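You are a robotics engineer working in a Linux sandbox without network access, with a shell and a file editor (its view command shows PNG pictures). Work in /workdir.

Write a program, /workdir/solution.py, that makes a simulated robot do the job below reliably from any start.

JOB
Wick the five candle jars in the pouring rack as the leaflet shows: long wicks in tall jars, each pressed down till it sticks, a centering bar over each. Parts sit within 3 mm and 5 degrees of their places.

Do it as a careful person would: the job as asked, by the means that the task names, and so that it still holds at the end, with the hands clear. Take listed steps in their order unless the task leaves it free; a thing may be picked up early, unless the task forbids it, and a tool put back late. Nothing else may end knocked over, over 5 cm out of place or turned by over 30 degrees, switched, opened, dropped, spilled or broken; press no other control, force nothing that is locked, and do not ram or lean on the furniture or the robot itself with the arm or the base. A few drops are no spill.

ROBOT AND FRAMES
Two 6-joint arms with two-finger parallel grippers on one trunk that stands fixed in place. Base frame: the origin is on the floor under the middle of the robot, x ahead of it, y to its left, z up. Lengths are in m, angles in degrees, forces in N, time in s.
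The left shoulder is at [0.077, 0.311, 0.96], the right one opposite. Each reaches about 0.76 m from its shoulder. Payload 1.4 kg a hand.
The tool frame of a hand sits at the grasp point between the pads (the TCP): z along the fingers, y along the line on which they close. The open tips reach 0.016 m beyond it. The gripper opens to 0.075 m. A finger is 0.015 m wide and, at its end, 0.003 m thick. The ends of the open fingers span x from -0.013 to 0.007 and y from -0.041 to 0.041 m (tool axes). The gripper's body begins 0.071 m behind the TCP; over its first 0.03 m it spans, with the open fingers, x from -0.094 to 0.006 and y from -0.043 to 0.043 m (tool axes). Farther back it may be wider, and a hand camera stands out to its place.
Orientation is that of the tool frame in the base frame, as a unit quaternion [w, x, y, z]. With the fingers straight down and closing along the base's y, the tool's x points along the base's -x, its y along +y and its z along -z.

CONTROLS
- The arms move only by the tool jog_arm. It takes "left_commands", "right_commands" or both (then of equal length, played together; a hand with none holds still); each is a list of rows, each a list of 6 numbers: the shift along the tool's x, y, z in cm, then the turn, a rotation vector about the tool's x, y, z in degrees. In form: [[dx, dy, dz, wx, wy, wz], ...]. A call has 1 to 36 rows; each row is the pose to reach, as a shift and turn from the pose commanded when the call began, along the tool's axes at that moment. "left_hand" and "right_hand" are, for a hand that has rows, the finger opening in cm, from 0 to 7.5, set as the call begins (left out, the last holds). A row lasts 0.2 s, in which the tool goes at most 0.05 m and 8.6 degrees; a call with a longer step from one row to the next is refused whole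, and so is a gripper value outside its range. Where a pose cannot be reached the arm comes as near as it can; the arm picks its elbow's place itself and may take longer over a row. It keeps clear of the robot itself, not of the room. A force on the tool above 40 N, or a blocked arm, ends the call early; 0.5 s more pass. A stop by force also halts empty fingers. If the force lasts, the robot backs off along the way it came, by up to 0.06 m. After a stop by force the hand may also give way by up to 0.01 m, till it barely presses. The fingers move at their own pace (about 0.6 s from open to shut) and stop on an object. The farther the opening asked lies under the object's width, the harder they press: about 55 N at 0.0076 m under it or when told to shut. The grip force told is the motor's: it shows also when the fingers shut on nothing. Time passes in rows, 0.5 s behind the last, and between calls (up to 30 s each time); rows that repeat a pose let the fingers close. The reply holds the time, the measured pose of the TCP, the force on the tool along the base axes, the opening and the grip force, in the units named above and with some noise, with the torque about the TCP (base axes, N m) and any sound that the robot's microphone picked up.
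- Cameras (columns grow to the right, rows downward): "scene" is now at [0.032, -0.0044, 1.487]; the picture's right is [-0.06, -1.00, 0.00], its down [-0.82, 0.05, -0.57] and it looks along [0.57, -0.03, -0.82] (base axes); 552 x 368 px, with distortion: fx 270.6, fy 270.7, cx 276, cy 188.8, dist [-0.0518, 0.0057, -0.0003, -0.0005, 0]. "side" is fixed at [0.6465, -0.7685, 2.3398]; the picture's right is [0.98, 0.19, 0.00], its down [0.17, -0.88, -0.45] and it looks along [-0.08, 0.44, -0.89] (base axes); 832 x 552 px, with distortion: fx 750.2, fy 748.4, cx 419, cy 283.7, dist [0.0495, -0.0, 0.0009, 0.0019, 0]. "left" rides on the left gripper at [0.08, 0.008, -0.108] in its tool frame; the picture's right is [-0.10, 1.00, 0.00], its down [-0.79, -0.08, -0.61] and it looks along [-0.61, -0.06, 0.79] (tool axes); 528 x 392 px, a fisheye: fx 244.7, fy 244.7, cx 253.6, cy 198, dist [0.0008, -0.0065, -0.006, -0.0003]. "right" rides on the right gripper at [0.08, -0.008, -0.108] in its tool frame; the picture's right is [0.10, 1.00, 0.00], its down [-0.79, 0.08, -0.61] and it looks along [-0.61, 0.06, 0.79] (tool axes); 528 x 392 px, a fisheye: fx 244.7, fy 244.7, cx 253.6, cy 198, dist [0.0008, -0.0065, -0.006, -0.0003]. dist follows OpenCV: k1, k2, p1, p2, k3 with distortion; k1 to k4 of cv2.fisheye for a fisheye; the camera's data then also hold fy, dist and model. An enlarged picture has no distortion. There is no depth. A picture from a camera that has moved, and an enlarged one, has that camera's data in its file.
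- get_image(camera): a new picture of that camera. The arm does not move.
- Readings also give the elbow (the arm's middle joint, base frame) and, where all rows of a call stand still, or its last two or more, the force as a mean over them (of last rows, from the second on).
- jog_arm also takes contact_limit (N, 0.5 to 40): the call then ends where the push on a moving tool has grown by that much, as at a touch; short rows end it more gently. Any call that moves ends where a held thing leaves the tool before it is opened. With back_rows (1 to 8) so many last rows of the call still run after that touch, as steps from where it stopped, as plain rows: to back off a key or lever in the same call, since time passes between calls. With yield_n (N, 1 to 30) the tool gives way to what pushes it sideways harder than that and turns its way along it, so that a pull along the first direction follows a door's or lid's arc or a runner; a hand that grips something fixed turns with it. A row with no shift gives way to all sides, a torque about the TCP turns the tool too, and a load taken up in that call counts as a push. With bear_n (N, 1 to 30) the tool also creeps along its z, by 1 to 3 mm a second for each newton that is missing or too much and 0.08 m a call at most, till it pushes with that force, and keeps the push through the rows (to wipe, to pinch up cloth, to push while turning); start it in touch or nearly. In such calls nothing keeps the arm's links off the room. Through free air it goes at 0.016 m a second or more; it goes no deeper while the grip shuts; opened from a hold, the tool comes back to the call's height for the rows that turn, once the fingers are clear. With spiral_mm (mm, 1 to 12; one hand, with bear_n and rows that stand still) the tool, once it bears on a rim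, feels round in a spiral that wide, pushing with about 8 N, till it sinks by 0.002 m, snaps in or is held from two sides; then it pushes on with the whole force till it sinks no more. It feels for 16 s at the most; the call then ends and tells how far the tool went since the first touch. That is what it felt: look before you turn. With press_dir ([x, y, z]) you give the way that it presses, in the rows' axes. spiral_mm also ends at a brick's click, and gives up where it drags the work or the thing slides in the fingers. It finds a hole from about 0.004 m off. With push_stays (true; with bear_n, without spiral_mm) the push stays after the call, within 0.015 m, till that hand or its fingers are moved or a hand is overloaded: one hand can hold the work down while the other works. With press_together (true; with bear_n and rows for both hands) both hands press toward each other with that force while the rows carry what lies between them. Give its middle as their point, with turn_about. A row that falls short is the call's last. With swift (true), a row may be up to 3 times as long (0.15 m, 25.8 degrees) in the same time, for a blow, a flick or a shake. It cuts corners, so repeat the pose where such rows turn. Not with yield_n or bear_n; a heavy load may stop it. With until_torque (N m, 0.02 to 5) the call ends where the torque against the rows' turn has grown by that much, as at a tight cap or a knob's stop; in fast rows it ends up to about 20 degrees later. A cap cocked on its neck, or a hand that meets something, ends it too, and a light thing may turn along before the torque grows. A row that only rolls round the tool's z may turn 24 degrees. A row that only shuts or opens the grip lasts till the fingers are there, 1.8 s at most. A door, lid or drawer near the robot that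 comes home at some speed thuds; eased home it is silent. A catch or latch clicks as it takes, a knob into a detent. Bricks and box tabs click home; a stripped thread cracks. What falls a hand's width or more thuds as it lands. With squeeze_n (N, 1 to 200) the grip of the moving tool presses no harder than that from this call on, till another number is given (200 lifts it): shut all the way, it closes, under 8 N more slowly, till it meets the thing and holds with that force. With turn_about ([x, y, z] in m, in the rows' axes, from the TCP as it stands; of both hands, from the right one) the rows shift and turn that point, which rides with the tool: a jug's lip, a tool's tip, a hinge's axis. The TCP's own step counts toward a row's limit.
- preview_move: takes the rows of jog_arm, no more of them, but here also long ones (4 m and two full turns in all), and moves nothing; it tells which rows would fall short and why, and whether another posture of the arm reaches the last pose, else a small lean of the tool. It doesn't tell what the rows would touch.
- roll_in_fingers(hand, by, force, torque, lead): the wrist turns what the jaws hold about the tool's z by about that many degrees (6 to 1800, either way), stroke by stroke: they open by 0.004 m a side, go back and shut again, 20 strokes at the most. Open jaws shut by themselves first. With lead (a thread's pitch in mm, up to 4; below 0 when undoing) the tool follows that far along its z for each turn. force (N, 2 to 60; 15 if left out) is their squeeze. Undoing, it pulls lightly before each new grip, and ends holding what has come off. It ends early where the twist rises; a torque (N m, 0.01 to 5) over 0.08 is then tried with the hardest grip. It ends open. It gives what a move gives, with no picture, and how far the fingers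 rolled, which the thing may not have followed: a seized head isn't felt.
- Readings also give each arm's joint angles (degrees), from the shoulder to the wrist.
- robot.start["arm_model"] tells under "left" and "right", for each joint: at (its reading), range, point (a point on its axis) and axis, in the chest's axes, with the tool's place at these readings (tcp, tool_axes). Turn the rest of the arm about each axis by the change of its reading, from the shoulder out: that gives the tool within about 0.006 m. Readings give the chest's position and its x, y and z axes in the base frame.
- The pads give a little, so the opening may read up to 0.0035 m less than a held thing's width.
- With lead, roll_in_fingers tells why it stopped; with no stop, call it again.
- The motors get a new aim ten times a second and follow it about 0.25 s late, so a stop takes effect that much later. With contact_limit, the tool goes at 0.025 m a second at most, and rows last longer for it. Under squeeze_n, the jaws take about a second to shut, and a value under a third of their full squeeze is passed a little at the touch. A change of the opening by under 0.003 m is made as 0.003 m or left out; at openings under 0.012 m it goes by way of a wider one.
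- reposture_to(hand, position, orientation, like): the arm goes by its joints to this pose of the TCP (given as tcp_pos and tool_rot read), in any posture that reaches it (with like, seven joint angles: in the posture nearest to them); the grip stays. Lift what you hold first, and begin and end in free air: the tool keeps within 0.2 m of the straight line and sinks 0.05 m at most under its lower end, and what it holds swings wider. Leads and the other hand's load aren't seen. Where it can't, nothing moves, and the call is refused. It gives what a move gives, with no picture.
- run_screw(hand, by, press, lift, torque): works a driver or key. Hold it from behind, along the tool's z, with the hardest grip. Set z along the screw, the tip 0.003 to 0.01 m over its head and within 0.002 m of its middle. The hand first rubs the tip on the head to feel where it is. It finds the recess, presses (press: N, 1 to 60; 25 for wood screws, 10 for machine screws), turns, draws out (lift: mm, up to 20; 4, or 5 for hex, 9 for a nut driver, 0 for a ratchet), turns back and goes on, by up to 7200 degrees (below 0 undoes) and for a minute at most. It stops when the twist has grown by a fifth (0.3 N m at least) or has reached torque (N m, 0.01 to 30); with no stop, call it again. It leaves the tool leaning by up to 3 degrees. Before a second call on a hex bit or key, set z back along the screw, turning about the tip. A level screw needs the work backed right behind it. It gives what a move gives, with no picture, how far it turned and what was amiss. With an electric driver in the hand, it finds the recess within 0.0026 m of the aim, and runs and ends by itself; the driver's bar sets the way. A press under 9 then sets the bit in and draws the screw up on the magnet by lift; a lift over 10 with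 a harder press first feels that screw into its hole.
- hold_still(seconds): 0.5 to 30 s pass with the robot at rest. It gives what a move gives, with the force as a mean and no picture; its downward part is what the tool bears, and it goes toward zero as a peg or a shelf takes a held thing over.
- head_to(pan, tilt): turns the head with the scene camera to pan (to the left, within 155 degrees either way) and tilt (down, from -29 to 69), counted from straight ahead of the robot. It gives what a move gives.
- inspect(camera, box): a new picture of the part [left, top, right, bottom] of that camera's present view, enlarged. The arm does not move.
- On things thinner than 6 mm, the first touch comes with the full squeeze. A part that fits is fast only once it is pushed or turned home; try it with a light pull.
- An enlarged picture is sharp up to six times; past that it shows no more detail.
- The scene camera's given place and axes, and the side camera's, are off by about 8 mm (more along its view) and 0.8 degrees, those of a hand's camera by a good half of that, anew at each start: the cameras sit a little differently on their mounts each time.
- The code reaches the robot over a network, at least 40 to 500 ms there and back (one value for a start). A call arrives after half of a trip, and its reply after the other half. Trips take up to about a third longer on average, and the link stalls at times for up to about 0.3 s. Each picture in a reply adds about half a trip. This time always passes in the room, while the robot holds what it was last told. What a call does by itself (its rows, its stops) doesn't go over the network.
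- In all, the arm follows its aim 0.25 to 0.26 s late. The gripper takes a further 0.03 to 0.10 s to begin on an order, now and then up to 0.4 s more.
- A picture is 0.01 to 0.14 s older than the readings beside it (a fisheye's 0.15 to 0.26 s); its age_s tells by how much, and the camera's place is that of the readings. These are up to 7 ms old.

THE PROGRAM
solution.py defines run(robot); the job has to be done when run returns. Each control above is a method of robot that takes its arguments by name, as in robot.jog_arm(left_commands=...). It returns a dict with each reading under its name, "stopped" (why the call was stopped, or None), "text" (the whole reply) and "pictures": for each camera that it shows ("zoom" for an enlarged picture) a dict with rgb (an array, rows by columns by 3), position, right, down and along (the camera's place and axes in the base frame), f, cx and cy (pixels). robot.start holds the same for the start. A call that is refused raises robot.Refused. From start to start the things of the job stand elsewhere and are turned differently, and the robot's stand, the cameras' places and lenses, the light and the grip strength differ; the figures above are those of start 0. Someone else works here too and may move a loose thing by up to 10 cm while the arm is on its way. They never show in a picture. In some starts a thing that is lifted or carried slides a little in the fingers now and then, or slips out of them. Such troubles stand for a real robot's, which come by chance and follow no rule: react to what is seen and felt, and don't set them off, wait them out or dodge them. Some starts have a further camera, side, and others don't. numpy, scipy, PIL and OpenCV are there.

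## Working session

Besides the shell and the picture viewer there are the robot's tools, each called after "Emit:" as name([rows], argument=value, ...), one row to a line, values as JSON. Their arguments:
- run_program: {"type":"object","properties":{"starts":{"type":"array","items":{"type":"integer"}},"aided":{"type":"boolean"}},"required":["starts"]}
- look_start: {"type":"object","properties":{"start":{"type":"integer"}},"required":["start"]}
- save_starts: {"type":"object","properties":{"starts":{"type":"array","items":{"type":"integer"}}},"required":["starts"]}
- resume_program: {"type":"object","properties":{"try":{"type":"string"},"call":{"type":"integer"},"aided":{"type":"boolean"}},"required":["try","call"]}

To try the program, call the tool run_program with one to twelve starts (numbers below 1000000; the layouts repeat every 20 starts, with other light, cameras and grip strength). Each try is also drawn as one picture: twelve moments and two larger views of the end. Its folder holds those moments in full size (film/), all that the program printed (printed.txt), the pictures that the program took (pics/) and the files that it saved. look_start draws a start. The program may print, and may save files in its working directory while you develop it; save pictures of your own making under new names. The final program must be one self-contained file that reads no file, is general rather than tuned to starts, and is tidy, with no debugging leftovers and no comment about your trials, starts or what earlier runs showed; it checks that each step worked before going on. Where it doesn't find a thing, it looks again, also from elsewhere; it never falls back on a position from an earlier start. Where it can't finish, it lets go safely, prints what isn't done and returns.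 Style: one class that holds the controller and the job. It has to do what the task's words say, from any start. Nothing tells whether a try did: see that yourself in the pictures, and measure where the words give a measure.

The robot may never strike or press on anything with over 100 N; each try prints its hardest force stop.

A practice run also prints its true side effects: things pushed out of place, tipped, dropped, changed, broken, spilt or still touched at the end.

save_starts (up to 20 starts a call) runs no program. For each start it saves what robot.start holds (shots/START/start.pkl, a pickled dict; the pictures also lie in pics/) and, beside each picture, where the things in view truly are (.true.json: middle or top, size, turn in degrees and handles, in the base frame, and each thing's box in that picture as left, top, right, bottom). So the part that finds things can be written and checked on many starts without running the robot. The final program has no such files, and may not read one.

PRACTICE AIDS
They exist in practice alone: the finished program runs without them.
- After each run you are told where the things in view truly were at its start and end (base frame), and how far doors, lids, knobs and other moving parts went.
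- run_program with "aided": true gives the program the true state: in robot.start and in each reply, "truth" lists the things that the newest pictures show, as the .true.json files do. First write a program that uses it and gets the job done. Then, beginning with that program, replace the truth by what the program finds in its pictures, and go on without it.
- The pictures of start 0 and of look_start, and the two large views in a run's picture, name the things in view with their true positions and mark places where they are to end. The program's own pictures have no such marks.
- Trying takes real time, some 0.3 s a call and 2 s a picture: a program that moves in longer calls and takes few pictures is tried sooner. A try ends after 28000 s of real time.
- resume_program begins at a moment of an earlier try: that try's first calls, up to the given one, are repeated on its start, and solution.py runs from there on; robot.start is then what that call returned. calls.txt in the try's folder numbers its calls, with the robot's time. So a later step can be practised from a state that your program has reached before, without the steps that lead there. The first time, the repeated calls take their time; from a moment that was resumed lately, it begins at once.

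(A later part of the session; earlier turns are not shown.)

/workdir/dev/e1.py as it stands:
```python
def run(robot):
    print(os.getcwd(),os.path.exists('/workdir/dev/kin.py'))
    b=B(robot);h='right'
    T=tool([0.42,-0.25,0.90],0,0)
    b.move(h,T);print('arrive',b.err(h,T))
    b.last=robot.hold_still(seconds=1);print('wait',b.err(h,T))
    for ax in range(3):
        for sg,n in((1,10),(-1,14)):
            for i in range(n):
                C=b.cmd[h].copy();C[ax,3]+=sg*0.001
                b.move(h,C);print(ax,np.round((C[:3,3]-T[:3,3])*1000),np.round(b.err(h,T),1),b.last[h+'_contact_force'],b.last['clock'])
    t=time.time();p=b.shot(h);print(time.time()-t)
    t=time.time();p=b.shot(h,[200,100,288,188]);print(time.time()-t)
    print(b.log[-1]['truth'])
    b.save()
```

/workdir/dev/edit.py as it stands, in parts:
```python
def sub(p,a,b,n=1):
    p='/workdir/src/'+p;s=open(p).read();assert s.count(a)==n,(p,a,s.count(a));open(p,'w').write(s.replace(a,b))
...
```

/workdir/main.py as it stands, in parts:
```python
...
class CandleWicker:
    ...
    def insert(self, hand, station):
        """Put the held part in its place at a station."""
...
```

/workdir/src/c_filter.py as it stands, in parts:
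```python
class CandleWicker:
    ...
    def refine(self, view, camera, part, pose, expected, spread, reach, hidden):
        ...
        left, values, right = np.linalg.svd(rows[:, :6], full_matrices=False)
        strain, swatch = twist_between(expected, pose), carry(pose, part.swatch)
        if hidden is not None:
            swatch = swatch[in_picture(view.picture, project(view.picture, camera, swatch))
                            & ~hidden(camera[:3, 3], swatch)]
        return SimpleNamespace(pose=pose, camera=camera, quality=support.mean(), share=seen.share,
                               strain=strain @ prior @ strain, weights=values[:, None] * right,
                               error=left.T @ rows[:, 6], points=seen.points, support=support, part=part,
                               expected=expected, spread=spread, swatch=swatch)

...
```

```bash
cd /workdir && cat src/h_handle.py dev/log.py dev/mk.sh dev/res.sh
```

```text
    # ------------------------------------------------------------ handling

    def pick(self, move):
        """Grip a part as planned. Returns False if it is not quite as the plan took it to be."""
        hand, part, arm = move.hand, move.part, self.arms[move.hand]
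        planned, name = self.where(part), part.name
        hold, up = inverse(planned) @ move.tool, way_out(move.tool)
        self.attempt, self.sounds = (hand, move.tool), []
        self.set_opening(hand, move.width + OPEN_BY)
        self.travel(hand, shifted(move.tool, up * PICK_RISE))
        for rise, within in ((PICK_RISE / 2, 1.5 * MM), (0, 1.2 * MM), (0, 0.8 * MM)):
            first = rise > 0
            view = self.check_length(hand, part) if first and part.kind == "wick" else self.look(hand, self.outline_of(part))
            found = self.track(view, part)
            if found is False:
                self.lose(part)
                raise RuntimeError(f"the {part.name} is not where it was")
            if found is None and first:
                raise RuntimeError(f"the {part.name} can't be seen from the {hand} hand")
            if part.name != name or any(extent(twist_between(planned, self.where(part))) > (8 * MM, 5 * DEG)):
                self.back_off(hand)
                return False
            self.align(hand, shifted(self.where(part) @ hold, up * rise), within, 3 * MM if first else 1.5 * within)
        self.set_opening(hand, 0, squeeze_n=200 if part.kind == "wick" else 40)
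        if not max(move.width - 4 * MM, 0.6 * MM) < arm.opening < move.width + 2 * MM:
            self.set_opening(hand, move.width + OPEN_BY)
            raise RuntimeError(f"the fingers missed the {part.name}")
        self.attach(part, hand)
        self.loosen(part, np.repeat([0.7 * MM, 1.5 * DEG], 3))
        arm.holding, arm.held_width = part, arm.opening
        return True

    def lift(self, hand):
        """Raise the held part clear of what stands close by, and see how it sits in the hand."""
        arm = self.arms[hand]
        skin, others = self.outline_of(arm.holding), self.obstacles()
        near = cKDTree(skin[:, :2]).query(others[:, :2])[0] < 0.02
        rise = max(0.025, others[near, 2].max(initial=0) - skin[:, 2].min() + 0.015)
        arm.trim[2] = 0
        self.steer(hand, self.within_reach(hand, shifted(self.where(hand)[None], UP * rise))[0], pace=0.008)
        self.observe(hand, [arm.holding])

    def release(self, hand):
        """Take the load off the hand, open it and draw it away."""
        arm = self.arms[hand]
        part, tool = arm.holding, self.where(hand)
        self.attach(part, None)
        self.loosen(part, np.repeat([0.7 * MM, 1.0 * DEG], 3))
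        arm.holding = None
        self.steer(hand, tool, push=0.4)
        self.set_opening(hand, arm.held_width + OPEN_BY + MM)
        self.back_off(hand)

    def tool_for(self, hand, pose, rise):
        """The best tool pose in which a hand can bring what it holds to `pose`, and its cost."""
        arm = self.arms[hand]
        cost, tools = self.rate_holds(hand, arm.holding, pose, inverse(arm.holding.pose)[None],
                                      arm.held_width + OPEN_BY, rise, self.obstacles())
        return cost[0], tools[0]

    def new_task(self, hand, seat, supports=()):
        """The task of lowering the held part onto `supports`; `seat` gives its pose at a height above them."""
        part = self.arms[hand].holding
        task = SimpleNamespace(hand=hand, part=part, seat=seat, supports=list(supports), eyes=[hand],
                               spin=nearest_spin(part, inverse(seat(0)) @ self.where(part)),
                               lags=[(np.inf, 7 * MM)])
        task.rise = self.risen(task)
        return task

    def aim(self, task, rise):
        return task.seat(rise) @ task.spin @ inverse(task.part.pose)

    def risen(self, task):
        return self.where(task.part)[2, 3] - task.seat(0)[2, 3]

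    def watch(self, task):
        """Look at the part and at what is to carry it, with each camera that sees them."""
        things = task.supports + [task.part]
        points = np.vstack([carry(task.seat(0), RING_ZONE) if thing is self.rack else self.outline_of(thing)
                            for thing in things])
        found = [self.observe(eye, things, points) for eye in task.eyes]
        for thing, results in zip(things, zip(*found)):
            if False in results and True not in results:
                if thing is task.part and thing.parent is None:
                    self.lose(thing)
                raise RuntimeError(f"the {thing.name} is not as it should be")

    def bring(self, task, rise):
        """Carry the held part to `rise` above its seat; again, if it has slid in the fingers."""
        hand = task.hand
        for _ in range(3):
            cost, tool = self.tool_for(hand, task.seat(0), rise)
            if not np.isfinite(cost):
                break
            self.attempt = (hand, tool)
            task.spin, task.rise = inverse(task.seat(0)) @ tool @ task.part.pose, rise
            self.travel(hand, self.aim(task, rise))
            self.watch(task)
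            if all(extent(twist_between(self.where(hand), self.aim(task, rise))) < (0.012, 5 * DEG)):
                return
        raise RuntimeError(f"the {task.part.name} can't be put down as it is held")

    def sink(self, task, target, step, within=None):
        """Lower the held part till it is `target` above its seat. Returns False if it is stopped before.

        The soft arm moves evenly only one way, so it is never raised here, only steered sideways
        to `within` of the seat's axis. It is stopped when it trails its command by more than it
        did higher up.
        """
        while (risen := self.risen(task)) > target + 0.7 * MM:
            usual = max(lag for height, lag in task.lags if height > risen + 3 * MM)
            if risen - task.rise > usual + 4.5 * MM:
                return False
            task.lags.append((risen, risen - task.rise))
            task.rise -= np.clip(risen - target, 1.5 * MM, step)
            for _ in range(3):
                self.steer(task.hand, self.aim(task, task.rise), pace=0.005, rest=1)
                if within is None or self.risen(task) - task.rise > usual:
                    break
                miss = twist_between(self.where(task.part), task.seat(task.rise) @ task.spin)
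                self.trim_by(task.hand, miss, [0.45, 0.45, 0, 0.3, 0.3, 0.3])
                if np.linalg.norm(miss[:2]) < within:
                    break
        return True

    def touch_down(self, task):
        """Lower the held part till it rests."""
        self.sink(task, -0.015, 0.004)

    def note_slide(self, task, give=0.0):
        """A part can't be below its seat: what it seems to be, beyond `give`, it has slid in the fingers."""
        part, slid = task.part, max(-self.risen(task) - give, 0)
        part.pose = shifted(part.pose, slid * UP @ self.where(part.parent)[:3, :3])
        self.loosen(part, [0, 0, min(slid, 2 * MM), 0, 0, 0])
        return slid

    def put_down(self, hand, pose, blind=False):
        """Put the held part on the board; `blind` if it isn't seen in the hand."""
        task = self.new_task(hand, lambda rise: shifted(pose, UP * rise))
        task.eyes = [] if blind else [hand]
        self.bring(task, 0.02 + 0.015 * blind)
        self.sink(task, 0.008, 0.006, 2 * MM)
        self.touch_down(task)
        self.note_slide(task, MM)
        self.release(hand)
        task.eyes = [hand]
        self.watch(task)
        self.rest_on_bench(task.part)

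    def post_watch(self, task, height):
        """Have the free hand look from the side at the part as it comes `height` above its seat."""
        hand, middle = OTHER[task.hand], task.seat(height)[:3, 3]
        radius = JAR_RADIUS + 0.002 if task.part.kind == "jar" else 0.004
        points = np.vstack([circle_edge(radius, z, 8, middle=middle)[:, :3] for z in (0.002, 0.008, 0.014)])
        tools = self.vantages(hand, points.mean(0), (0.27, 0.33, 0.4), (20, 35, 50, 60))
        busy = [self.aim(task, rise) for rise in (0, max(height + 0.02, PICK_RISE))]
        if len(tools):
            tools = tools[self.gap_to_other_arm(hand, tools, busy) > 0.035]
        if len(tools):
            hidden, eyes = self.screens(), (tools @ self.arms[hand].mount)[:, :3, 3]
            aside = unit(np.cross(UP, middle - self.camera(task.hand)[0][:3, 3]))
            scores = (np.abs(unit(middle - eyes) @ aside) - 1.5 * np.linalg.norm(middle - eyes, axis=1)
                      - 2 * np.array([hidden(eye, points).mean() for eye in eyes]))
            for tool in tools[np.argsort(-scores)[:8]]:
                legs, back = self.plan_path(hand, tool), self.way_home(hand, tool)
                if legs and back and self.gap_to_other_arm(hand, waypoints(legs + back, tool), busy).min() > 0.02:
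                    self.run_legs(hand, legs)
                    self.set_opening(hand, 0.075)
                    task.eyes.insert(0, hand)
                    self.watch(task)
                    return

    def bear_down(self, task, forces, wobble=0.0):
        """Bear on the held part with each of the forces, then circle by `wobble`. Tells if the arm was stopped."""
        hand, arm = task.hand, self.arms[task.hand]
        rows, task.rise = [arm.command], 0
        for force in forces:
            command = nudged(self.command_for(hand, self.aim(task, 0), force), arm.trim)
            rows += between(rows[-1], command, 0.008, 2 * DEG)
        if wobble:
            rows += [shifted(command, shift) for shift in circle_edge(wobble, 0, 10)[:, :3]]
        stopped = self.jog(hand, rows[1:] + [command] * 2)
        self.check_grip(hand)
        return bool(stopped)

    def press_home(self, task):
        """Press the held wick ever harder, till it snaps in, slides in the fingers or stalls the arm."""
        for force in PRESS_FORCES:
            if self.sounds[-1:] == [SNAP]:
                break
            if self.bear_down(task, [force]):
                force = 0
                break
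            if self.note_slide(task, 2.5 * MM + GIVE * force) > 3 * MM:
                break
        self.bear_down(task, np.linspace(0.6 * force, 0.5, 3))
        self.note_slide(task, MM)

    def sticks(self, task, station):
        """Pull lightly at the held wick, and tell whether its jar comes along."""
        hand, jar, tool = task.hand, self.stations[station]["jar"], self.aim(task, 0)
        for pull in np.arange(1, 12, 0.5):
            self.steer(hand, tool, -pull, rest=1)
            if self.risen(task) > 4 * MM:
                break
        self.loosen(jar, [0.7 * MM, 0.7 * MM, 4 * MM, DEG, DEG, 0])
        self.watch(task)
        task.rise = self.risen(task)
        stuck = self.where(jar)[2, 3] - self.place_of("jar", station)[2, 3] > task.rise / 2
        self.touch_down(task)
        self.loosen(jar, [0.7 * MM, 0.7 * MM, 10 * MM, DEG, DEG, 0])
        self.register(jar, station)
        return stuck

    def seat_part(self, task, station, mouth, effort):
        """One try at lowering the held part into its seat, whose mouth is that high. Tells if it is home."""
        kind = task.part.kind
        below, step, within = ENTRY[kind]
        task.lags = [(np.inf, (7 + 2 * effort) * MM)]
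        if self.sink(task, mouth + 0.007, 0.01, 1.5 * MM):
            self.watch(task)
            if self.sink(task, mouth - below, step, within) and kind != "wick":
                self.sink(task, min(mouth - below, 0.007) if kind == "bar" else mouth, 0.005, 2 * MM)
                self.touch_down(task)
        if kind == "wick" and self.risen(task) < 6 * MM:
            self.press_home(task)
            return self.sounds[-1:] == [SNAP] or self.sticks(task, station)
        if kind != "wick" and 1.2 * MM < self.risen(task) < {"jar": 0.016, "bar": 0.008}[kind]:
            self.bear_down(task, [3 + 1.5 * effort], (2 + effort) * MM)
            self.bear_down(task, [2])
        return self.risen(task) < 2 * MM

    def insert(self, hand, station):
        """Put the held part in its place at a station."""
        part, placed = self.arms[hand].holding, self.stations[station]
        kind, depth = part.kind, self.way_in(part.kind, station)
        mouth = JAR_FLOOR - RECESS_FLOOR if kind == "wick" else depth      # where the way gets narrow
        task = self.new_task(hand, lambda rise: self.place_of(kind, station, rise), placed.values() or [self.rack])
        if not self.has_entered(part, station):
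            self.lift(hand)
            self.doubted = station
            self.bring(task, depth + 0.018)
        self.doubted = station
        self.post_watch(task, depth)
        for effort in range(4):
            if self.seat_part(task, station, mouth, effort):
                break
            if kind == "bar" and self.risen(task) < depth / 2:
                mouth = BAR_UNDERSIDE       # it is on the wick: only its feet can still catch
            task.rise = max(mouth, self.risen(task)) + 0.018
            self.steer(hand, self.aim(task, task.rise), pace=0.006)
        else:
            raise RuntimeError(f"the {part.name} doesn't go into its place")
        self.note_slide(task, MM)
        self.release(hand)
        self.loosen(self.rack, [0.3 * MM, 0.3 * MM, 0, 0, 0, 0.1 * DEG])
        self.watch(task)
        if not self.sits_well(part, station):
            self.confirm([*task.supports, part], 2)
        if not self.sits_well(part, station) or self.sounds[-1:] == [POP]:
            raise RuntimeError(f"the {part.name} doesn't sit well")
        self.register(part, station)
        self.doubted = None

    def sits_well(self, part, station):
        return all(self.seat_error(part, station) < (2.5 * MM, 3.5 * DEG))

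    def register(self, part, station):
        """Note that a part is in its place, where it can hardly move any more."""
        placed = self.stations[station]
        support, seat = self.rack, self.seat(part.kind, station)
        if part.kind == "wick":
            support, seat = placed["jar"], frame(UP * RECESS_FLOOR)
        aside, tilt, part.play = {"jar": (0.35 * MM, 0.15 * DEG, (MM, 1.5 * DEG)),
                                  "wick": (0.35 * MM, 0.7 * DEG, (0.3 * MM, 0.7 * DEG)),
                                  "bar": (1.5 * MM, 0.7 * DEG, NUDGE)}[part.kind]
        self.attach(part, support)
        self.constrain(part, support, seat @ nearest_spin(part, inverse(seat) @ part.pose),
                       [aside, aside, 0.3 * MM, tilt, tilt, 10])
        placed[part.kind] = part

# ---- dev logging
import pickle, time, builtins, traceback, os
np.set_printoptions(precision=2,suppress=True,linewidth=220)
_out=open('out.txt','w');_t0=time.time();_n=[0,0];os.makedirs('views',exist_ok=True);os.makedirs('ck',exist_ok=True);_cur=[None,[]]
def log(*a): builtins.print(*a,file=_out,flush=True)
def print(*a): log('PRINT',*a);builtins.print(*a)
def f1(v):return '('+' '.join(f'{x:.1f}' for x in v)+')'
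def pstr(T): return f"{f1(T[:3,3]*1000)} t{tilt_of(T)/DEG:.1f} y{yaw_of(T)/DEG:.1f}"
def tstr(T):
    x=-T[:3,0];return f"{f1(T[:3,3]*1000)} head{np.arctan2(T[0,1]*-1,T[1,1])/DEG:.0f} lean{np.arcsin(T[2,0])/DEG:.0f} side{np.arcsin(T[2,1])/DEG:.0f}"
def _flush():
    v,fits=_cur
    if v is not None:
        p=dict(v.picture);p['rgb']=cv2.imencode('.jpg',p['rgb'],[1,96,cv2.IMWRITE_JPEG_SAMPLING_FACTOR,cv2.IMWRITE_JPEG_SAMPLING_FACTOR_444])[1]
        pickle.dump(dict(pic=p,hand=v.hand,fits=fits,snap=v.snap,note=getattr(v,'note',None)),open(f'views/{v.n:04d}.pkl','wb'))
    _cur[:]=[None,[]]
def slim(f):return SimpleNamespace(pose=f.pose,camera=f.camera,points=f.points.astype(np.float32),support=f.support.astype(np.float32),quality=f.quality)
def wrap(name):
    def deco(f):
        old=getattr(CandleWicker,name);setattr(CandleWicker,name,lambda s,*a,**k:f(old,s,*a,**k))
    return deco
def snap(s):
    return dict(state=s.state.copy(),cov=s.covariance.astype(np.float32),parts=[(p.kind,p.size,p.pose,(p.parent if p.parent is None or isinstance(p.parent,str) else ([i for i,q in enumerate(s.parts) if q is p.parent]+[None])[0]),p.states,False,p.play) for p in s.parts],arms={h:(a.reading,a.opening) for h,a in s.arms.items()})
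@wrap('new_view')
def _(old,s,hand,picture):
    _flush();v=old(s,hand,picture);_n[1]+=1;v.n=_n[1];v.snap=snap(s);_cur[0]=v;log(f"    view {v.n} {hand} f{picture['f']:.0f} grain {v.grain:.3f} call {s.robot.n}");return v
@wrap('track')
def _(old,s,view,part,*a,**k):
    T=s.where(part);rec=[];m=s.match
    def mm(*x):
        f=m(*x);rec.append(f);return f
    s.match=mm
    try:r=old(s,view,part,*a,**k)
    finally:del s.match
    d=twist_between(T,s.where(part))
    for f in rec:
        if f is not None and view is _cur[0]:_cur[1].append((part.kind,part.size,slim(f)))
    if r is not None or part.parent is not None or a or k:log(f"      {part.name}: {r}",' '.join('-' if f is None else f'q{f.quality:.2f}/s{f.strain:.0f}/v{f.share:.2f}' for f in rec),'d',f1(d[:3]*1000),f1(d[3:]/DEG),'now',pstr(s.where(part)))
    return r
@wrap('jog')
def _(old,s,hand,commands,**k):
    r=old(s,hand,commands,**k);a=s.arms[hand];d=twist_between(commands[-1],a.reading);R=s.reply
    log(f"    jog {hand} n{len(commands)} {k or ''} t{R['clock']:.0f} at",f1(s.where(hand)[:3,3]*1000),'lag',f1(d[:3]*1000),f1(d[3:]/DEG),'F',f1(R[hand+'_contact_force']),'w',R[hand+'_width'],'STOPPED '+r if r else '')
    extra=[l for l in R['text'].split('\n') if l.strip() and not l.startswith(('clock','left','right','chest','head'))]
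    if extra:log('       TEXT',' | '.join(extra)[:400])
    return r
@wrap('steer')
def _(old,s,hand,tool,*a,**k):
    r=old(s,hand,tool,*a,**k);d=twist_between(tool,s.where(hand));log('      err',f1(d[:3]*1000),f1(d[3:]/DEG),'push',*a[:1],'trim',f1(s.arms[hand].trim[:3]*1000));return r
def _short(x):
    if isinstance(x,(str,int,bool,np.bool_)):return str(x)
    if isinstance(x,float):return f'{x:.4f}'
    if isinstance(x,np.ndarray) and x.shape==(4,4):return tstr(x) if x[2,2]<-.1 else pstr(x)
    if hasattr(x,'eyes'):return x.part.name+f' rise {x.rise*1000:.1f}'
    return getattr(x,'name','')
for _name in('travel','park','pick','release','put_down','insert','post_watch','study_rack','lift','bring','sink','bear_down','sticks','check_station','lose','register','trace_fall','empty_hand','confirm','fill','spot_rack','find_board','check_length','calibrate_camera','back_off'):
    def _mk(name):
        @wrap(name)
        def _(old,s,*a,**k):
            log(('' if name in('fill','check_station') else '  ')+name.upper(),*map(_short,a),f'[{time.time()-_t0:.0f}s t{s.reply["clock"]:.0f}]');r=old(s,*a,**k)
            if name in('sink','sticks'):log('  ->',name,r,f'risen {s.risen(a[0])*1000:.1f}')
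            elif name in('pick','check_station','confirm','calibrate_camera'):log('  ->',name,r)
            elif name=='spot_rack':log('  ->',name,r,r and pstr(s.where(s.rack)))
            elif name=='find_board':log('  ->',name,r,r and pstr(s.where(s.board)))
            return r
    _mk(_name)
@wrap('plan_move')
def _(old,s,*a):
    t=time.time();m=old(s,*a);log(f'  PLAN {m.hand} {m.part.name} at',pstr(s.where(m.part)),f'cost {m.cost:.1f} width {m.width*1000:.0f} tool',tstr(m.tool),'stop '+pstr(m.stop) if m.stop is not None else '',f'{time.time()-t:.0f}s');return m
@wrap('sits_well')
def _(old,s,part,station):
    r=old(s,part,station);log('  SITS',part.name,station,r,s.seat_error(part,station)/[MM,DEG]);return r
@wrap('note_failure')
def _(old,s,step,error,*a):
    log('FAILURE',step,repr(error),' < '.join(f'{f.name}:{f.lineno}' for f in traceback.extract_tb(error.__traceback__)[::-1] if f.name not in('_','<lambda>')));return old(s,step,error,*a)
def arms_report(s):
    for h in HANDS:x=s.state[s.arms[h].states];log(h,x[:10]/DEG,x[10:13]/MM,x[13:16]/DEG,x[TIP]/MM,x[MOUNT]*np.repeat([1000,57.3],3))
class Proxy:
    def __init__(s,r):s._r=r;s.start=r.start;s.Refused=r.Refused;s.n=0
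    def __getattr__(s,k):
        f=getattr(s._r,k)
        def g(*a,**kw):
            s.n+=1;r=f(*a,**kw)
            if r.get('truth') and r.get('pictures'):
                s.truth=r['truth'];pickle.dump((s.n,r['truth']),open('truth.pkl','ab'))
            return r
        return g
def checkpoint(s,tag,**extra):
    r=s.robot;s.robot=None;rep=s.reply;s.reply={k:v for k,v in rep.items() if k not in('pictures','truth')}
    pickle.dump((s.__dict__,extra,r.n),open(f'ck/{tag}.pkl','wb'));s.robot=r;s.reply=rep;log('CHECKPOINT',tag,'call',r.n)
def restore(robot,path):
    d,extra,n=pickle.load(open(path,'rb'));s=CandleWicker(robot);s.__dict__.update(d);s.robot=Proxy(robot);s.robot.n=n;return s,extra
@wrap('put_right')
def _(old,s):
    checkpoint(s,str(s.robot.n));return old(s)
@wrap('survey')
def _(old,s):
    if getattr(s,'resumed',False):return
    old(s);arms_report(s)
    for p in s.parts:log(p.name,pstr(s.where(p)),f"{getattr(p,'belief',0):.2f}")
    checkpoint(s,'survey')
@wrap('search_patch')
def _(old,s,middle,models,effort):
    log('  SEARCH_PATCH',f1(middle*1000),[m.name for m in models],effort,f'[{time.time()-_t0:.0f}s]');return old(s,middle,models,effort)
@wrap('look_over')
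def _(old,s,hand,middle,*a):
    v=old(s,hand,middle,*a);log('  look_over',hand,f1(middle*1000),'none' if v is None else '')
    if v is not None:v.note=middle
    return v
@wrap('enter')
def _(old,s,hand,fit,belief):
    p=old(s,hand,fit,belief);log('    ENTER',p.name,f'{belief:.2f}',pstr(s.where(p)));_cur[1].append((p.kind,p.size,slim(fit)));return p
@wrap('absorb')
def _(old,s,hand,item,fit):
    if isinstance(item,str):log('    fingers',f'q{fit.quality:.2f}');_cur[1].append(('fingers',None,slim(fit)))
    return old(s,hand,item,fit)
def go(s):
    try:s.work()
    except Exception: log('CRASH',traceback.format_exc());builtins.print(traceback.format_exc())
    try:s.finish()
    except Exception: log('CRASH',traceback.format_exc());builtins.print(traceback.format_exc())
    _flush();arms_report(s);log('END',dict(s.failures),f'[{time.time()-_t0:.0f}s t{s.reply["clock"]:.0f} calls {s.robot.n}]')
def run(robot):
    pickle.dump(robot.start,open('start.pkl','wb'));go(CandleWicker(Proxy(robot)))
#!/bin/bash
# builds main.py from src; solution.py = main.py + optional dev hook
cd /workdir; cat src/[a-z]_*.py > main.py; if [ -n "$1" ]; then cat main.py "$@" > solution.py; fi
if [ -n "$1" ]; then python3 dev/names.py solution.py; fi
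#!/bin/bash
# dev/res.sh RUN CALL [hooks]: solution.py that resumes from a checkpoint
cd /workdir; R=$1; C=$2; shift; shift
cat > /tmp/res_hook.py <<EOT
def run(robot):
    import shutil;shutil.copy('/workdir/runs/$R/start.pkl','start.pkl')
    s,_=restore(robot,'/workdir/runs/$R/ck/$C.pkl');s.resumed=True;go(s)
EOT
bash dev/mk.sh dev/log.py /tmp/res_hook.py "$@"
```

```bash
cd /workdir && cat dev/vw.py dev/t15.py dev/t13.py dev/t18.py dev/base.py dev/edit.py; ls runs
```

```text
import sys;sys.path[:0]=['dev','.']
from t1 import *
def load(run,n):
    d=pickle.load(open(f'runs/{run}/views/{n:04d}.pkl','rb'));d['pic']['rgb']=cv2.imdecode(d['pic']['rgb'],1);return d
if __name__=='__main__':
    run=sys.argv[1];ims=[];raw='raw' in sys.argv
    for n in [int(a) for a in sys.argv[2:] if a!='raw']:
        d=load(run,n);im=overlay(SimpleNamespace(picture=d['pic']),[] if raw else [f for _,_,f in d['fits']],1.5)
        cv2.putText(im,f"{n} {d['hand']}",(5,25),0,.9,(255,255,0),2);ims.append(im)
    c=min(len(ims),3);k=600 if len(ims)>2 else 790;sheet(ims,'v/a.png',c,k,k)
import copy
_cache={}
def blank(run):
    if run not in _cache:_cache[run]=CandleWicker(SimpleNamespace(start=pickle.load(open(f'runs/{run}/start.pkl','rb'))))
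    w=copy.copy(_cache[run]);w.parts=[];w.arms={h:copy.copy(a) for h,a in w.arms.items()};w.stations=[{} for _ in range(5)];w.looked_at=[];return w
def rebuild(run,n):
    d=load(run,n)
    w=blank(run);sn=d['snap'];w.state=sn['state'];w.covariance=sn['cov'].astype(float)
    for k,sz,pose,par,sts,*x in sn['parts']:
        if (k,sz) not in _cache:_cache[k,sz]=new_part(k,sz)
        p=copy.copy(_cache[k,sz]);p.pose,p.parent,p.states=pose,par,sts;p.lost=False;p.play=NUDGE;w.parts.append(p)
        if x:p.lost,p.play=x
        if k in('rack','board'):setattr(w,k,p)
    for p in w.parts:
        if isinstance(p.parent,int):p.parent=w.parts[p.parent]
    for h in HANDS:w.arms[h].reading,w.arms[h].opening=sn['arms'][h]
    return w,w.new_view(d['hand'],d['pic']),d
from vw import *
run='014_start11';ims=[]
for n in map(int,sys.argv[1:]):
    w,v,d=rebuild(run,n);w.parts=[p for p in w.parts if p.kind!='wick' or p.parent is not None or (tilt_of(p.pose)<.03 and p.pose[2,3]>.746)];w.claim_edges(v,w.parts);t0=time.time()
    fits=w.guesses(v,w.models['wick'][0],d['note'],1)
    print(n,f'{time.time()-t0:.0f}s')
    for f in sorted(fits,key=lambda f:-merit(v,f)):
        c=carry(f.pose,UP*.037);dist=min(np.linalg.norm(c[:2]-t) for t in([.332,.009],[.264,.088]))
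        print('   ',c*1000,f't{tilt_of(f.pose)/DEG:.0f} q{f.quality:.2f} m{merit(v,f):.2f} s{f.strain:.0f} sh{f.share:.2f} col{colour_error(v,f):.2f}','<<<' if dist<.02 else '')
    ims.append(overlay(v,fits,1.5))
sheet(ims,'v/a.png',2,900,900)
# stage-1 recall on saved tile views
from vw import *
import glob,cmp
effort=int(sys.argv[1])
for run in sys.argv[2:]:
    T=cmp.truth(int(run.split('start')[1]));seen={i:[] for i,t in enumerate(T) if 'rack' not in t['name']};false=[];t0=time.time()
    for f in sorted(glob.glob(f'runs/{run}/views/*.pkl')):
        n=int(f[-8:-4])
        if n<20 or load(run,n)['note'] is None:continue
        w,v,d=rebuild(run,n);w.parts=[w.rack,w.board];w.claim_edges(v,w.parts)
        best={}
        for k in KINDS:
            for mdl in w.models[k]:
                for fit in w.guesses(v,mdl,d['note'],effort):
                    c=carry(fit.pose,UP*mdl.height/2);i=min(seen,key=lambda i:np.linalg.norm(c-T[i]['centre']));t=T[i];q=merit(v,fit)
                    if k in t['name'] and np.linalg.norm(c-t['centre'])<.025:best[i]=max(best.get(i,0),q)
                    elif q>.4:false.append(f"{n}:{mdl.name}/t{tilt_of(fit.pose)/DEG:.0f}/{q:.2f}/d{np.linalg.norm(c-t['centre'])*1000:.0f}")
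        for i in best:seen[i].append(best[i])
    print('==',run,f'{time.time()-t0:.0f}s')
    print(' | '.join(f"{T[i]['name'][0]}{T[i]['name'].split()[-1][0]}{'T%d'%T[i]['tilt'] if T[i]['tilt'] else ''} "+' '.join(f'{q*100:.0f}' for q in seen[i]) for i in sorted(seen,key=lambda i:T[i]['name'][::-1])))
    print('false',' '.join(false))
# features of entered wicks
from vw import *
import glob,cmp,re
for run in sys.argv[1:]:
    T=[t for t in cmp.truth(int(run.split('start')[1])) if 'wick' in t['name']];n=0;out=[]
    for l in open(f'runs/{run}/out.txt'):
        if l.startswith('    view'):n=int(l.split()[1])
        if 'ENTER' in l and 'wick' in l:
            d=load(run,n);k,sz,f=d['fits'][-1];loc=carry(inverse(f.pose),f.points);r=np.linalg.norm(loc[:,:2],axis=1)
            c=carry(f.pose,UP*.04);dist=min(np.linalg.norm(c-t['centre']) for t in T)
            im=cv2.GaussianBlur(np.log(d['pic']['rgb'].astype(np.float32)+20),(0,0),.8)
            ax=carry(f.pose,UP*np.linspace(.015,.068,10)[:,None]);side=unit(np.cross(ax-f.camera[:3,3],f.pose[:3,2]))
            c0,a,b=(sample(im,project(d['pic'],f.camera,ax+k*.003*side)[None])[0] for k in(0,-1,1))
            tip=f.support[(loc[:,2]>WICK_HEIGHT[sz]-.0012)]
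            out.append(f"{'real' if dist<.02 and tilt_of(f.pose)<.2 else 'OTHER'} v{n} {c[0]*1000:.0f},{c[1]*1000:.0f} t{tilt_of(f.pose)/DEG:.0f} b{l.split()[3]} rod{f.support[r<.003].mean():.2f} tab{f.support[r>.005].mean():.2f} tip{tip.mean():.2f} ridge{np.median(c0[:,2]-np.maximum(a,b)[:,2]):.2f} w{np.median(c0[:,0]-c0[:,2]):.2f}")
    print(run);real=[o for o in out if o.startswith('real')]
    if real:print('  real min/max',[ (k,min(v),max(v)) for k in('b','rod','tab','tip','ridge','w') for v in [[float(re.search(' '+k+r'(-?[\d.]+)',o)[1]) for o in real]]],len(real))
    for o in out:
        if o.startswith('OTHER'):print('  ',o[6:])
import pickle, time, os
np.set_printoptions(precision=4,suppress=True,linewidth=200)
def pose(r,side):
    T=np.eye(4);w,x,y,z=r[side+'_tool_rot'];T[:3,:3]=Rot.from_quat([x,y,z,w]).as_matrix();T[:3,3]=r[side+'_tcp_pos'];return T
class B:
    def __init__(s,robot):
        s.r=robot;s.last=robot.start;s.cmd={h:pose(s.last,h) for h in('left','right')};s.log=[]
    def rows(s,h,T,step=0.03,ang=6,hold=0):
        D=np.linalg.inv(s.cmd[h])@T;v=Rot.from_matrix(D[:3,:3]).as_rotvec(degrees=True)
        n=int(max(1,np.ceil(np.linalg.norm(D[:3,3])/step),np.ceil(np.linalg.norm(v)/ang)))
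        R=[list(np.r_[D[:3,3]*100,v]*i/n) for i in range(1,n+1)]
        return R+[R[-1]]*hold
    def move(s,h,T,grip=None,step=0.03,ang=6,hold=0,**k):
        a={h+'_commands':s.rows(h,T,step,ang,hold)}
        if grip is not None:a[h+'_hand']=grip
        s.last=s.r.jog_arm(**a,**k);s.cmd[h]=T.copy()
        if s.last['stopped']:print('stopped',s.last['stopped'])
        for l in s.last['text'].split('\n'):
            if 'reach' in l: print(l)
        return s.last
    def err(s,h,T):
        P=pose(s.last,h);return np.r_[(P[:3,3]-T[:3,3])*1000,Rot.from_matrix(P[:3,:3]@T[:3,:3].T).as_rotvec(degrees=True)]
    def shot(s,h,box=None,tag=''):
        r=s.r.get_image(camera=h) if box is None else s.r.inspect(camera=h,box=list(box))
        p=r['pictures'][h if box is None else 'zoom']
        s.log.append(dict(tag=tag,h=h,box=box,pic=p,read={k:v for k,v in s.last.items() if k not in('pictures',)},truth=r.get('truth'),cmd=s.cmd.get(h)))
        return p
    def save(s): pickle.dump(s.log,open('log.pkl','wb'))
import sys,builtins
_out=open('out.txt','w')
def print(*a,**k): builtins.print(*a,**k,file=_out,flush=True)
def project(p,X):
    X=np.atleast_2d(X)-p['position'];x,y,z=X@p['right'],X@p['down'],X@p['along']
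    if p.get('model')=='fisheye':
        r=np.hypot(x,y);th=np.arctan2(r,z);k=p['dist'];d=th*(1+k[0]*th**2+k[1]*th**4+k[2]*th**6+k[3]*th**8)/np.maximum(r,1e-9)
        return np.c_[p['cx']+p['f']*x*d,p['cy']+p['f']*y*d]
    return np.c_[p['cx']+p['f']*x/z,p['cy']+p['f']*y/z]
def boxat(p,X,half):
    u=project(p,X)[0];return [int(u[0]-half),int(u[1]-half),int(u[0]+half),int(u[1]+half)]
def sub(p,a,b,n=1):
    p='/workdir/src/'+p;s=open(p).read();assert s.count(a)==n,(p,a,s.count(a));open(p,'w').write(s.replace(a,b))
def span(p,a,b,new):
    p='/workdir/src/'+p;s=open(p).read();assert s.count(a)==1,(p,a,s.count(a));i=s.index(a);j=s.index(b,i+1) if b else len(s);open(p,'w').write(s[:i]+new+s[j:])
002_start0
003_start0
004_start0
005_start1
005_start14
005_start9
006_start11
007_start11
007_start13
008_start11
008_start13
009_start11
009_start13
010_start0
010_start11
010_start13
011_start0
011_start11
012_start0
012_start10
012_start16
012_start17
012_start4
012_start7
013_start12
014_start0
014_start11
```

```bash
cd /workdir && export OMP_NUM_THREADS=1 && cat > /tmp/e.py <<'EOF'
import sys;sys.path.insert(0,'/workdir/dev')
from edit import *
sub('c_filter.py','expected=expected, spread=spread, swatch=swatch)','expected=expected, spread=spread, swatch=swatch, numbers=seen.numbers)')
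EOF
python3 /tmp/e.py && bash dev/mk.sh && sed -i 's/p.lost=False;p.play=NUDGE;w.parts/p.lost=False;p.play=NUDGE;p.flat=not p.grips;w.parts/' dev/vw.py && cat dev/t1.py | head -40 && python3 dev/vw.py 014_start11 277 289 303 384 395 412 raw
```

```text
import sys,pickle,time;sys.path[:0]=['dev','.']
import main as m;from main import *;from sheet import sheet
np.set_printoptions(precision=2,suppress=True,linewidth=200)
def overlay(view,fits,k=1.5):
    im=cv2.resize(view.picture['rgb'],None,fx=k,fy=k,interpolation=cv2.INTER_CUBIC)
    for f in fits:
        if f is None: continue
        for x,s in zip(project(view.picture,f.camera,f.points),f.support):
            cv2.circle(im,tuple(int(a) for a in np.round(((x+.5)*k-.5)*8)),8,(0,255,0) if s>.4 else (255,0,0),-1,cv2.LINE_AA,3)
    return im
def part_of(t):
    n=t['name'];kind=n.split()[-1];size={'short':'short','tall':'tall','long':'tall'}.get(n.split()[0]);p=new_part(kind,size)
    return p,level_frame([*t['centre'][:2],round(t['foot_top_z'][0]/.011-.18)*.011+.002],t['yaw']*DEG)
def feed(w,l):
    w.reply=l['read']
    for h in HANDS:w.arms[h].opening=l['read'][h+'_width'];w.note_motion(h,w.reading(h))
    return w.new_view(l['h'],l['pic'])
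if __name__=='__main__':
  ims=[]
  for run in('005_start1','005_start9','005_start14'):
    st=pickle.load(open(f'runs/{run}/start.pkl','rb'));L=pickle.load(open(f'runs/{run}/log.pkl','rb'))
    w=CandleWicker(SimpleNamespace(start=st))
    a=w.arms['right'];q=np.array([[.3,.4,1.2,.9,1.2,-1.]]);print(backward(a,forward(a,q[0])[0][None]))
    for t in st['truth']:
        if t['tilt']==0:p,T=part_of(t);w.add_part(p,T,[MM,MM,.1*MM,.1*DEG,.1*DEG,.5*DEG])
    rack=[p for p in w.parts if p.kind=='rack'][0];out=[];t0=time.time()
    for l in L:
        v=feed(w,l)
        if l['tag']=='finger':
            f=w.fit_known(v,l['h'],SimpleNamespace(kind='fingers',edges=np.vstack(finger_edges(l['read'][l['h']+'_width']))));w.absorb(l['h'],l['h'],f)
            print(l['h'],round(f.quality,2),round(f.strain,1),w.state[w.arms[l['h']].states[MOUNT]]*np.repeat([1000,57.3],3))
            if run=='005_start1' and l['h']=='left':ims.append(overlay(v,[f]))
        if l['tag']=='calz':
            f=w.fit_known(v,rack);out.append(f'{f.quality:.2f}/{f.strain:.0f}')
            if f.quality>.5:w.absorb(l['h'],rack,f)
    print(' '.join(out),time.time()-t0)
    for h in HANDS:x=w.state[w.arms[h].states];print(x[:10]/DEG,x[10:13]/MM,x[13:16]/DEG,x[TIP]/MM,x[MOUNT]*np.repeat([1000,57.3],3))
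    pickle.dump((w.state,w.covariance,[p.pose for p in w.parts]),open(f'dev/{run}.pkl','wb'))
  sheet(ims,'v/a.png',3,600,600)
```

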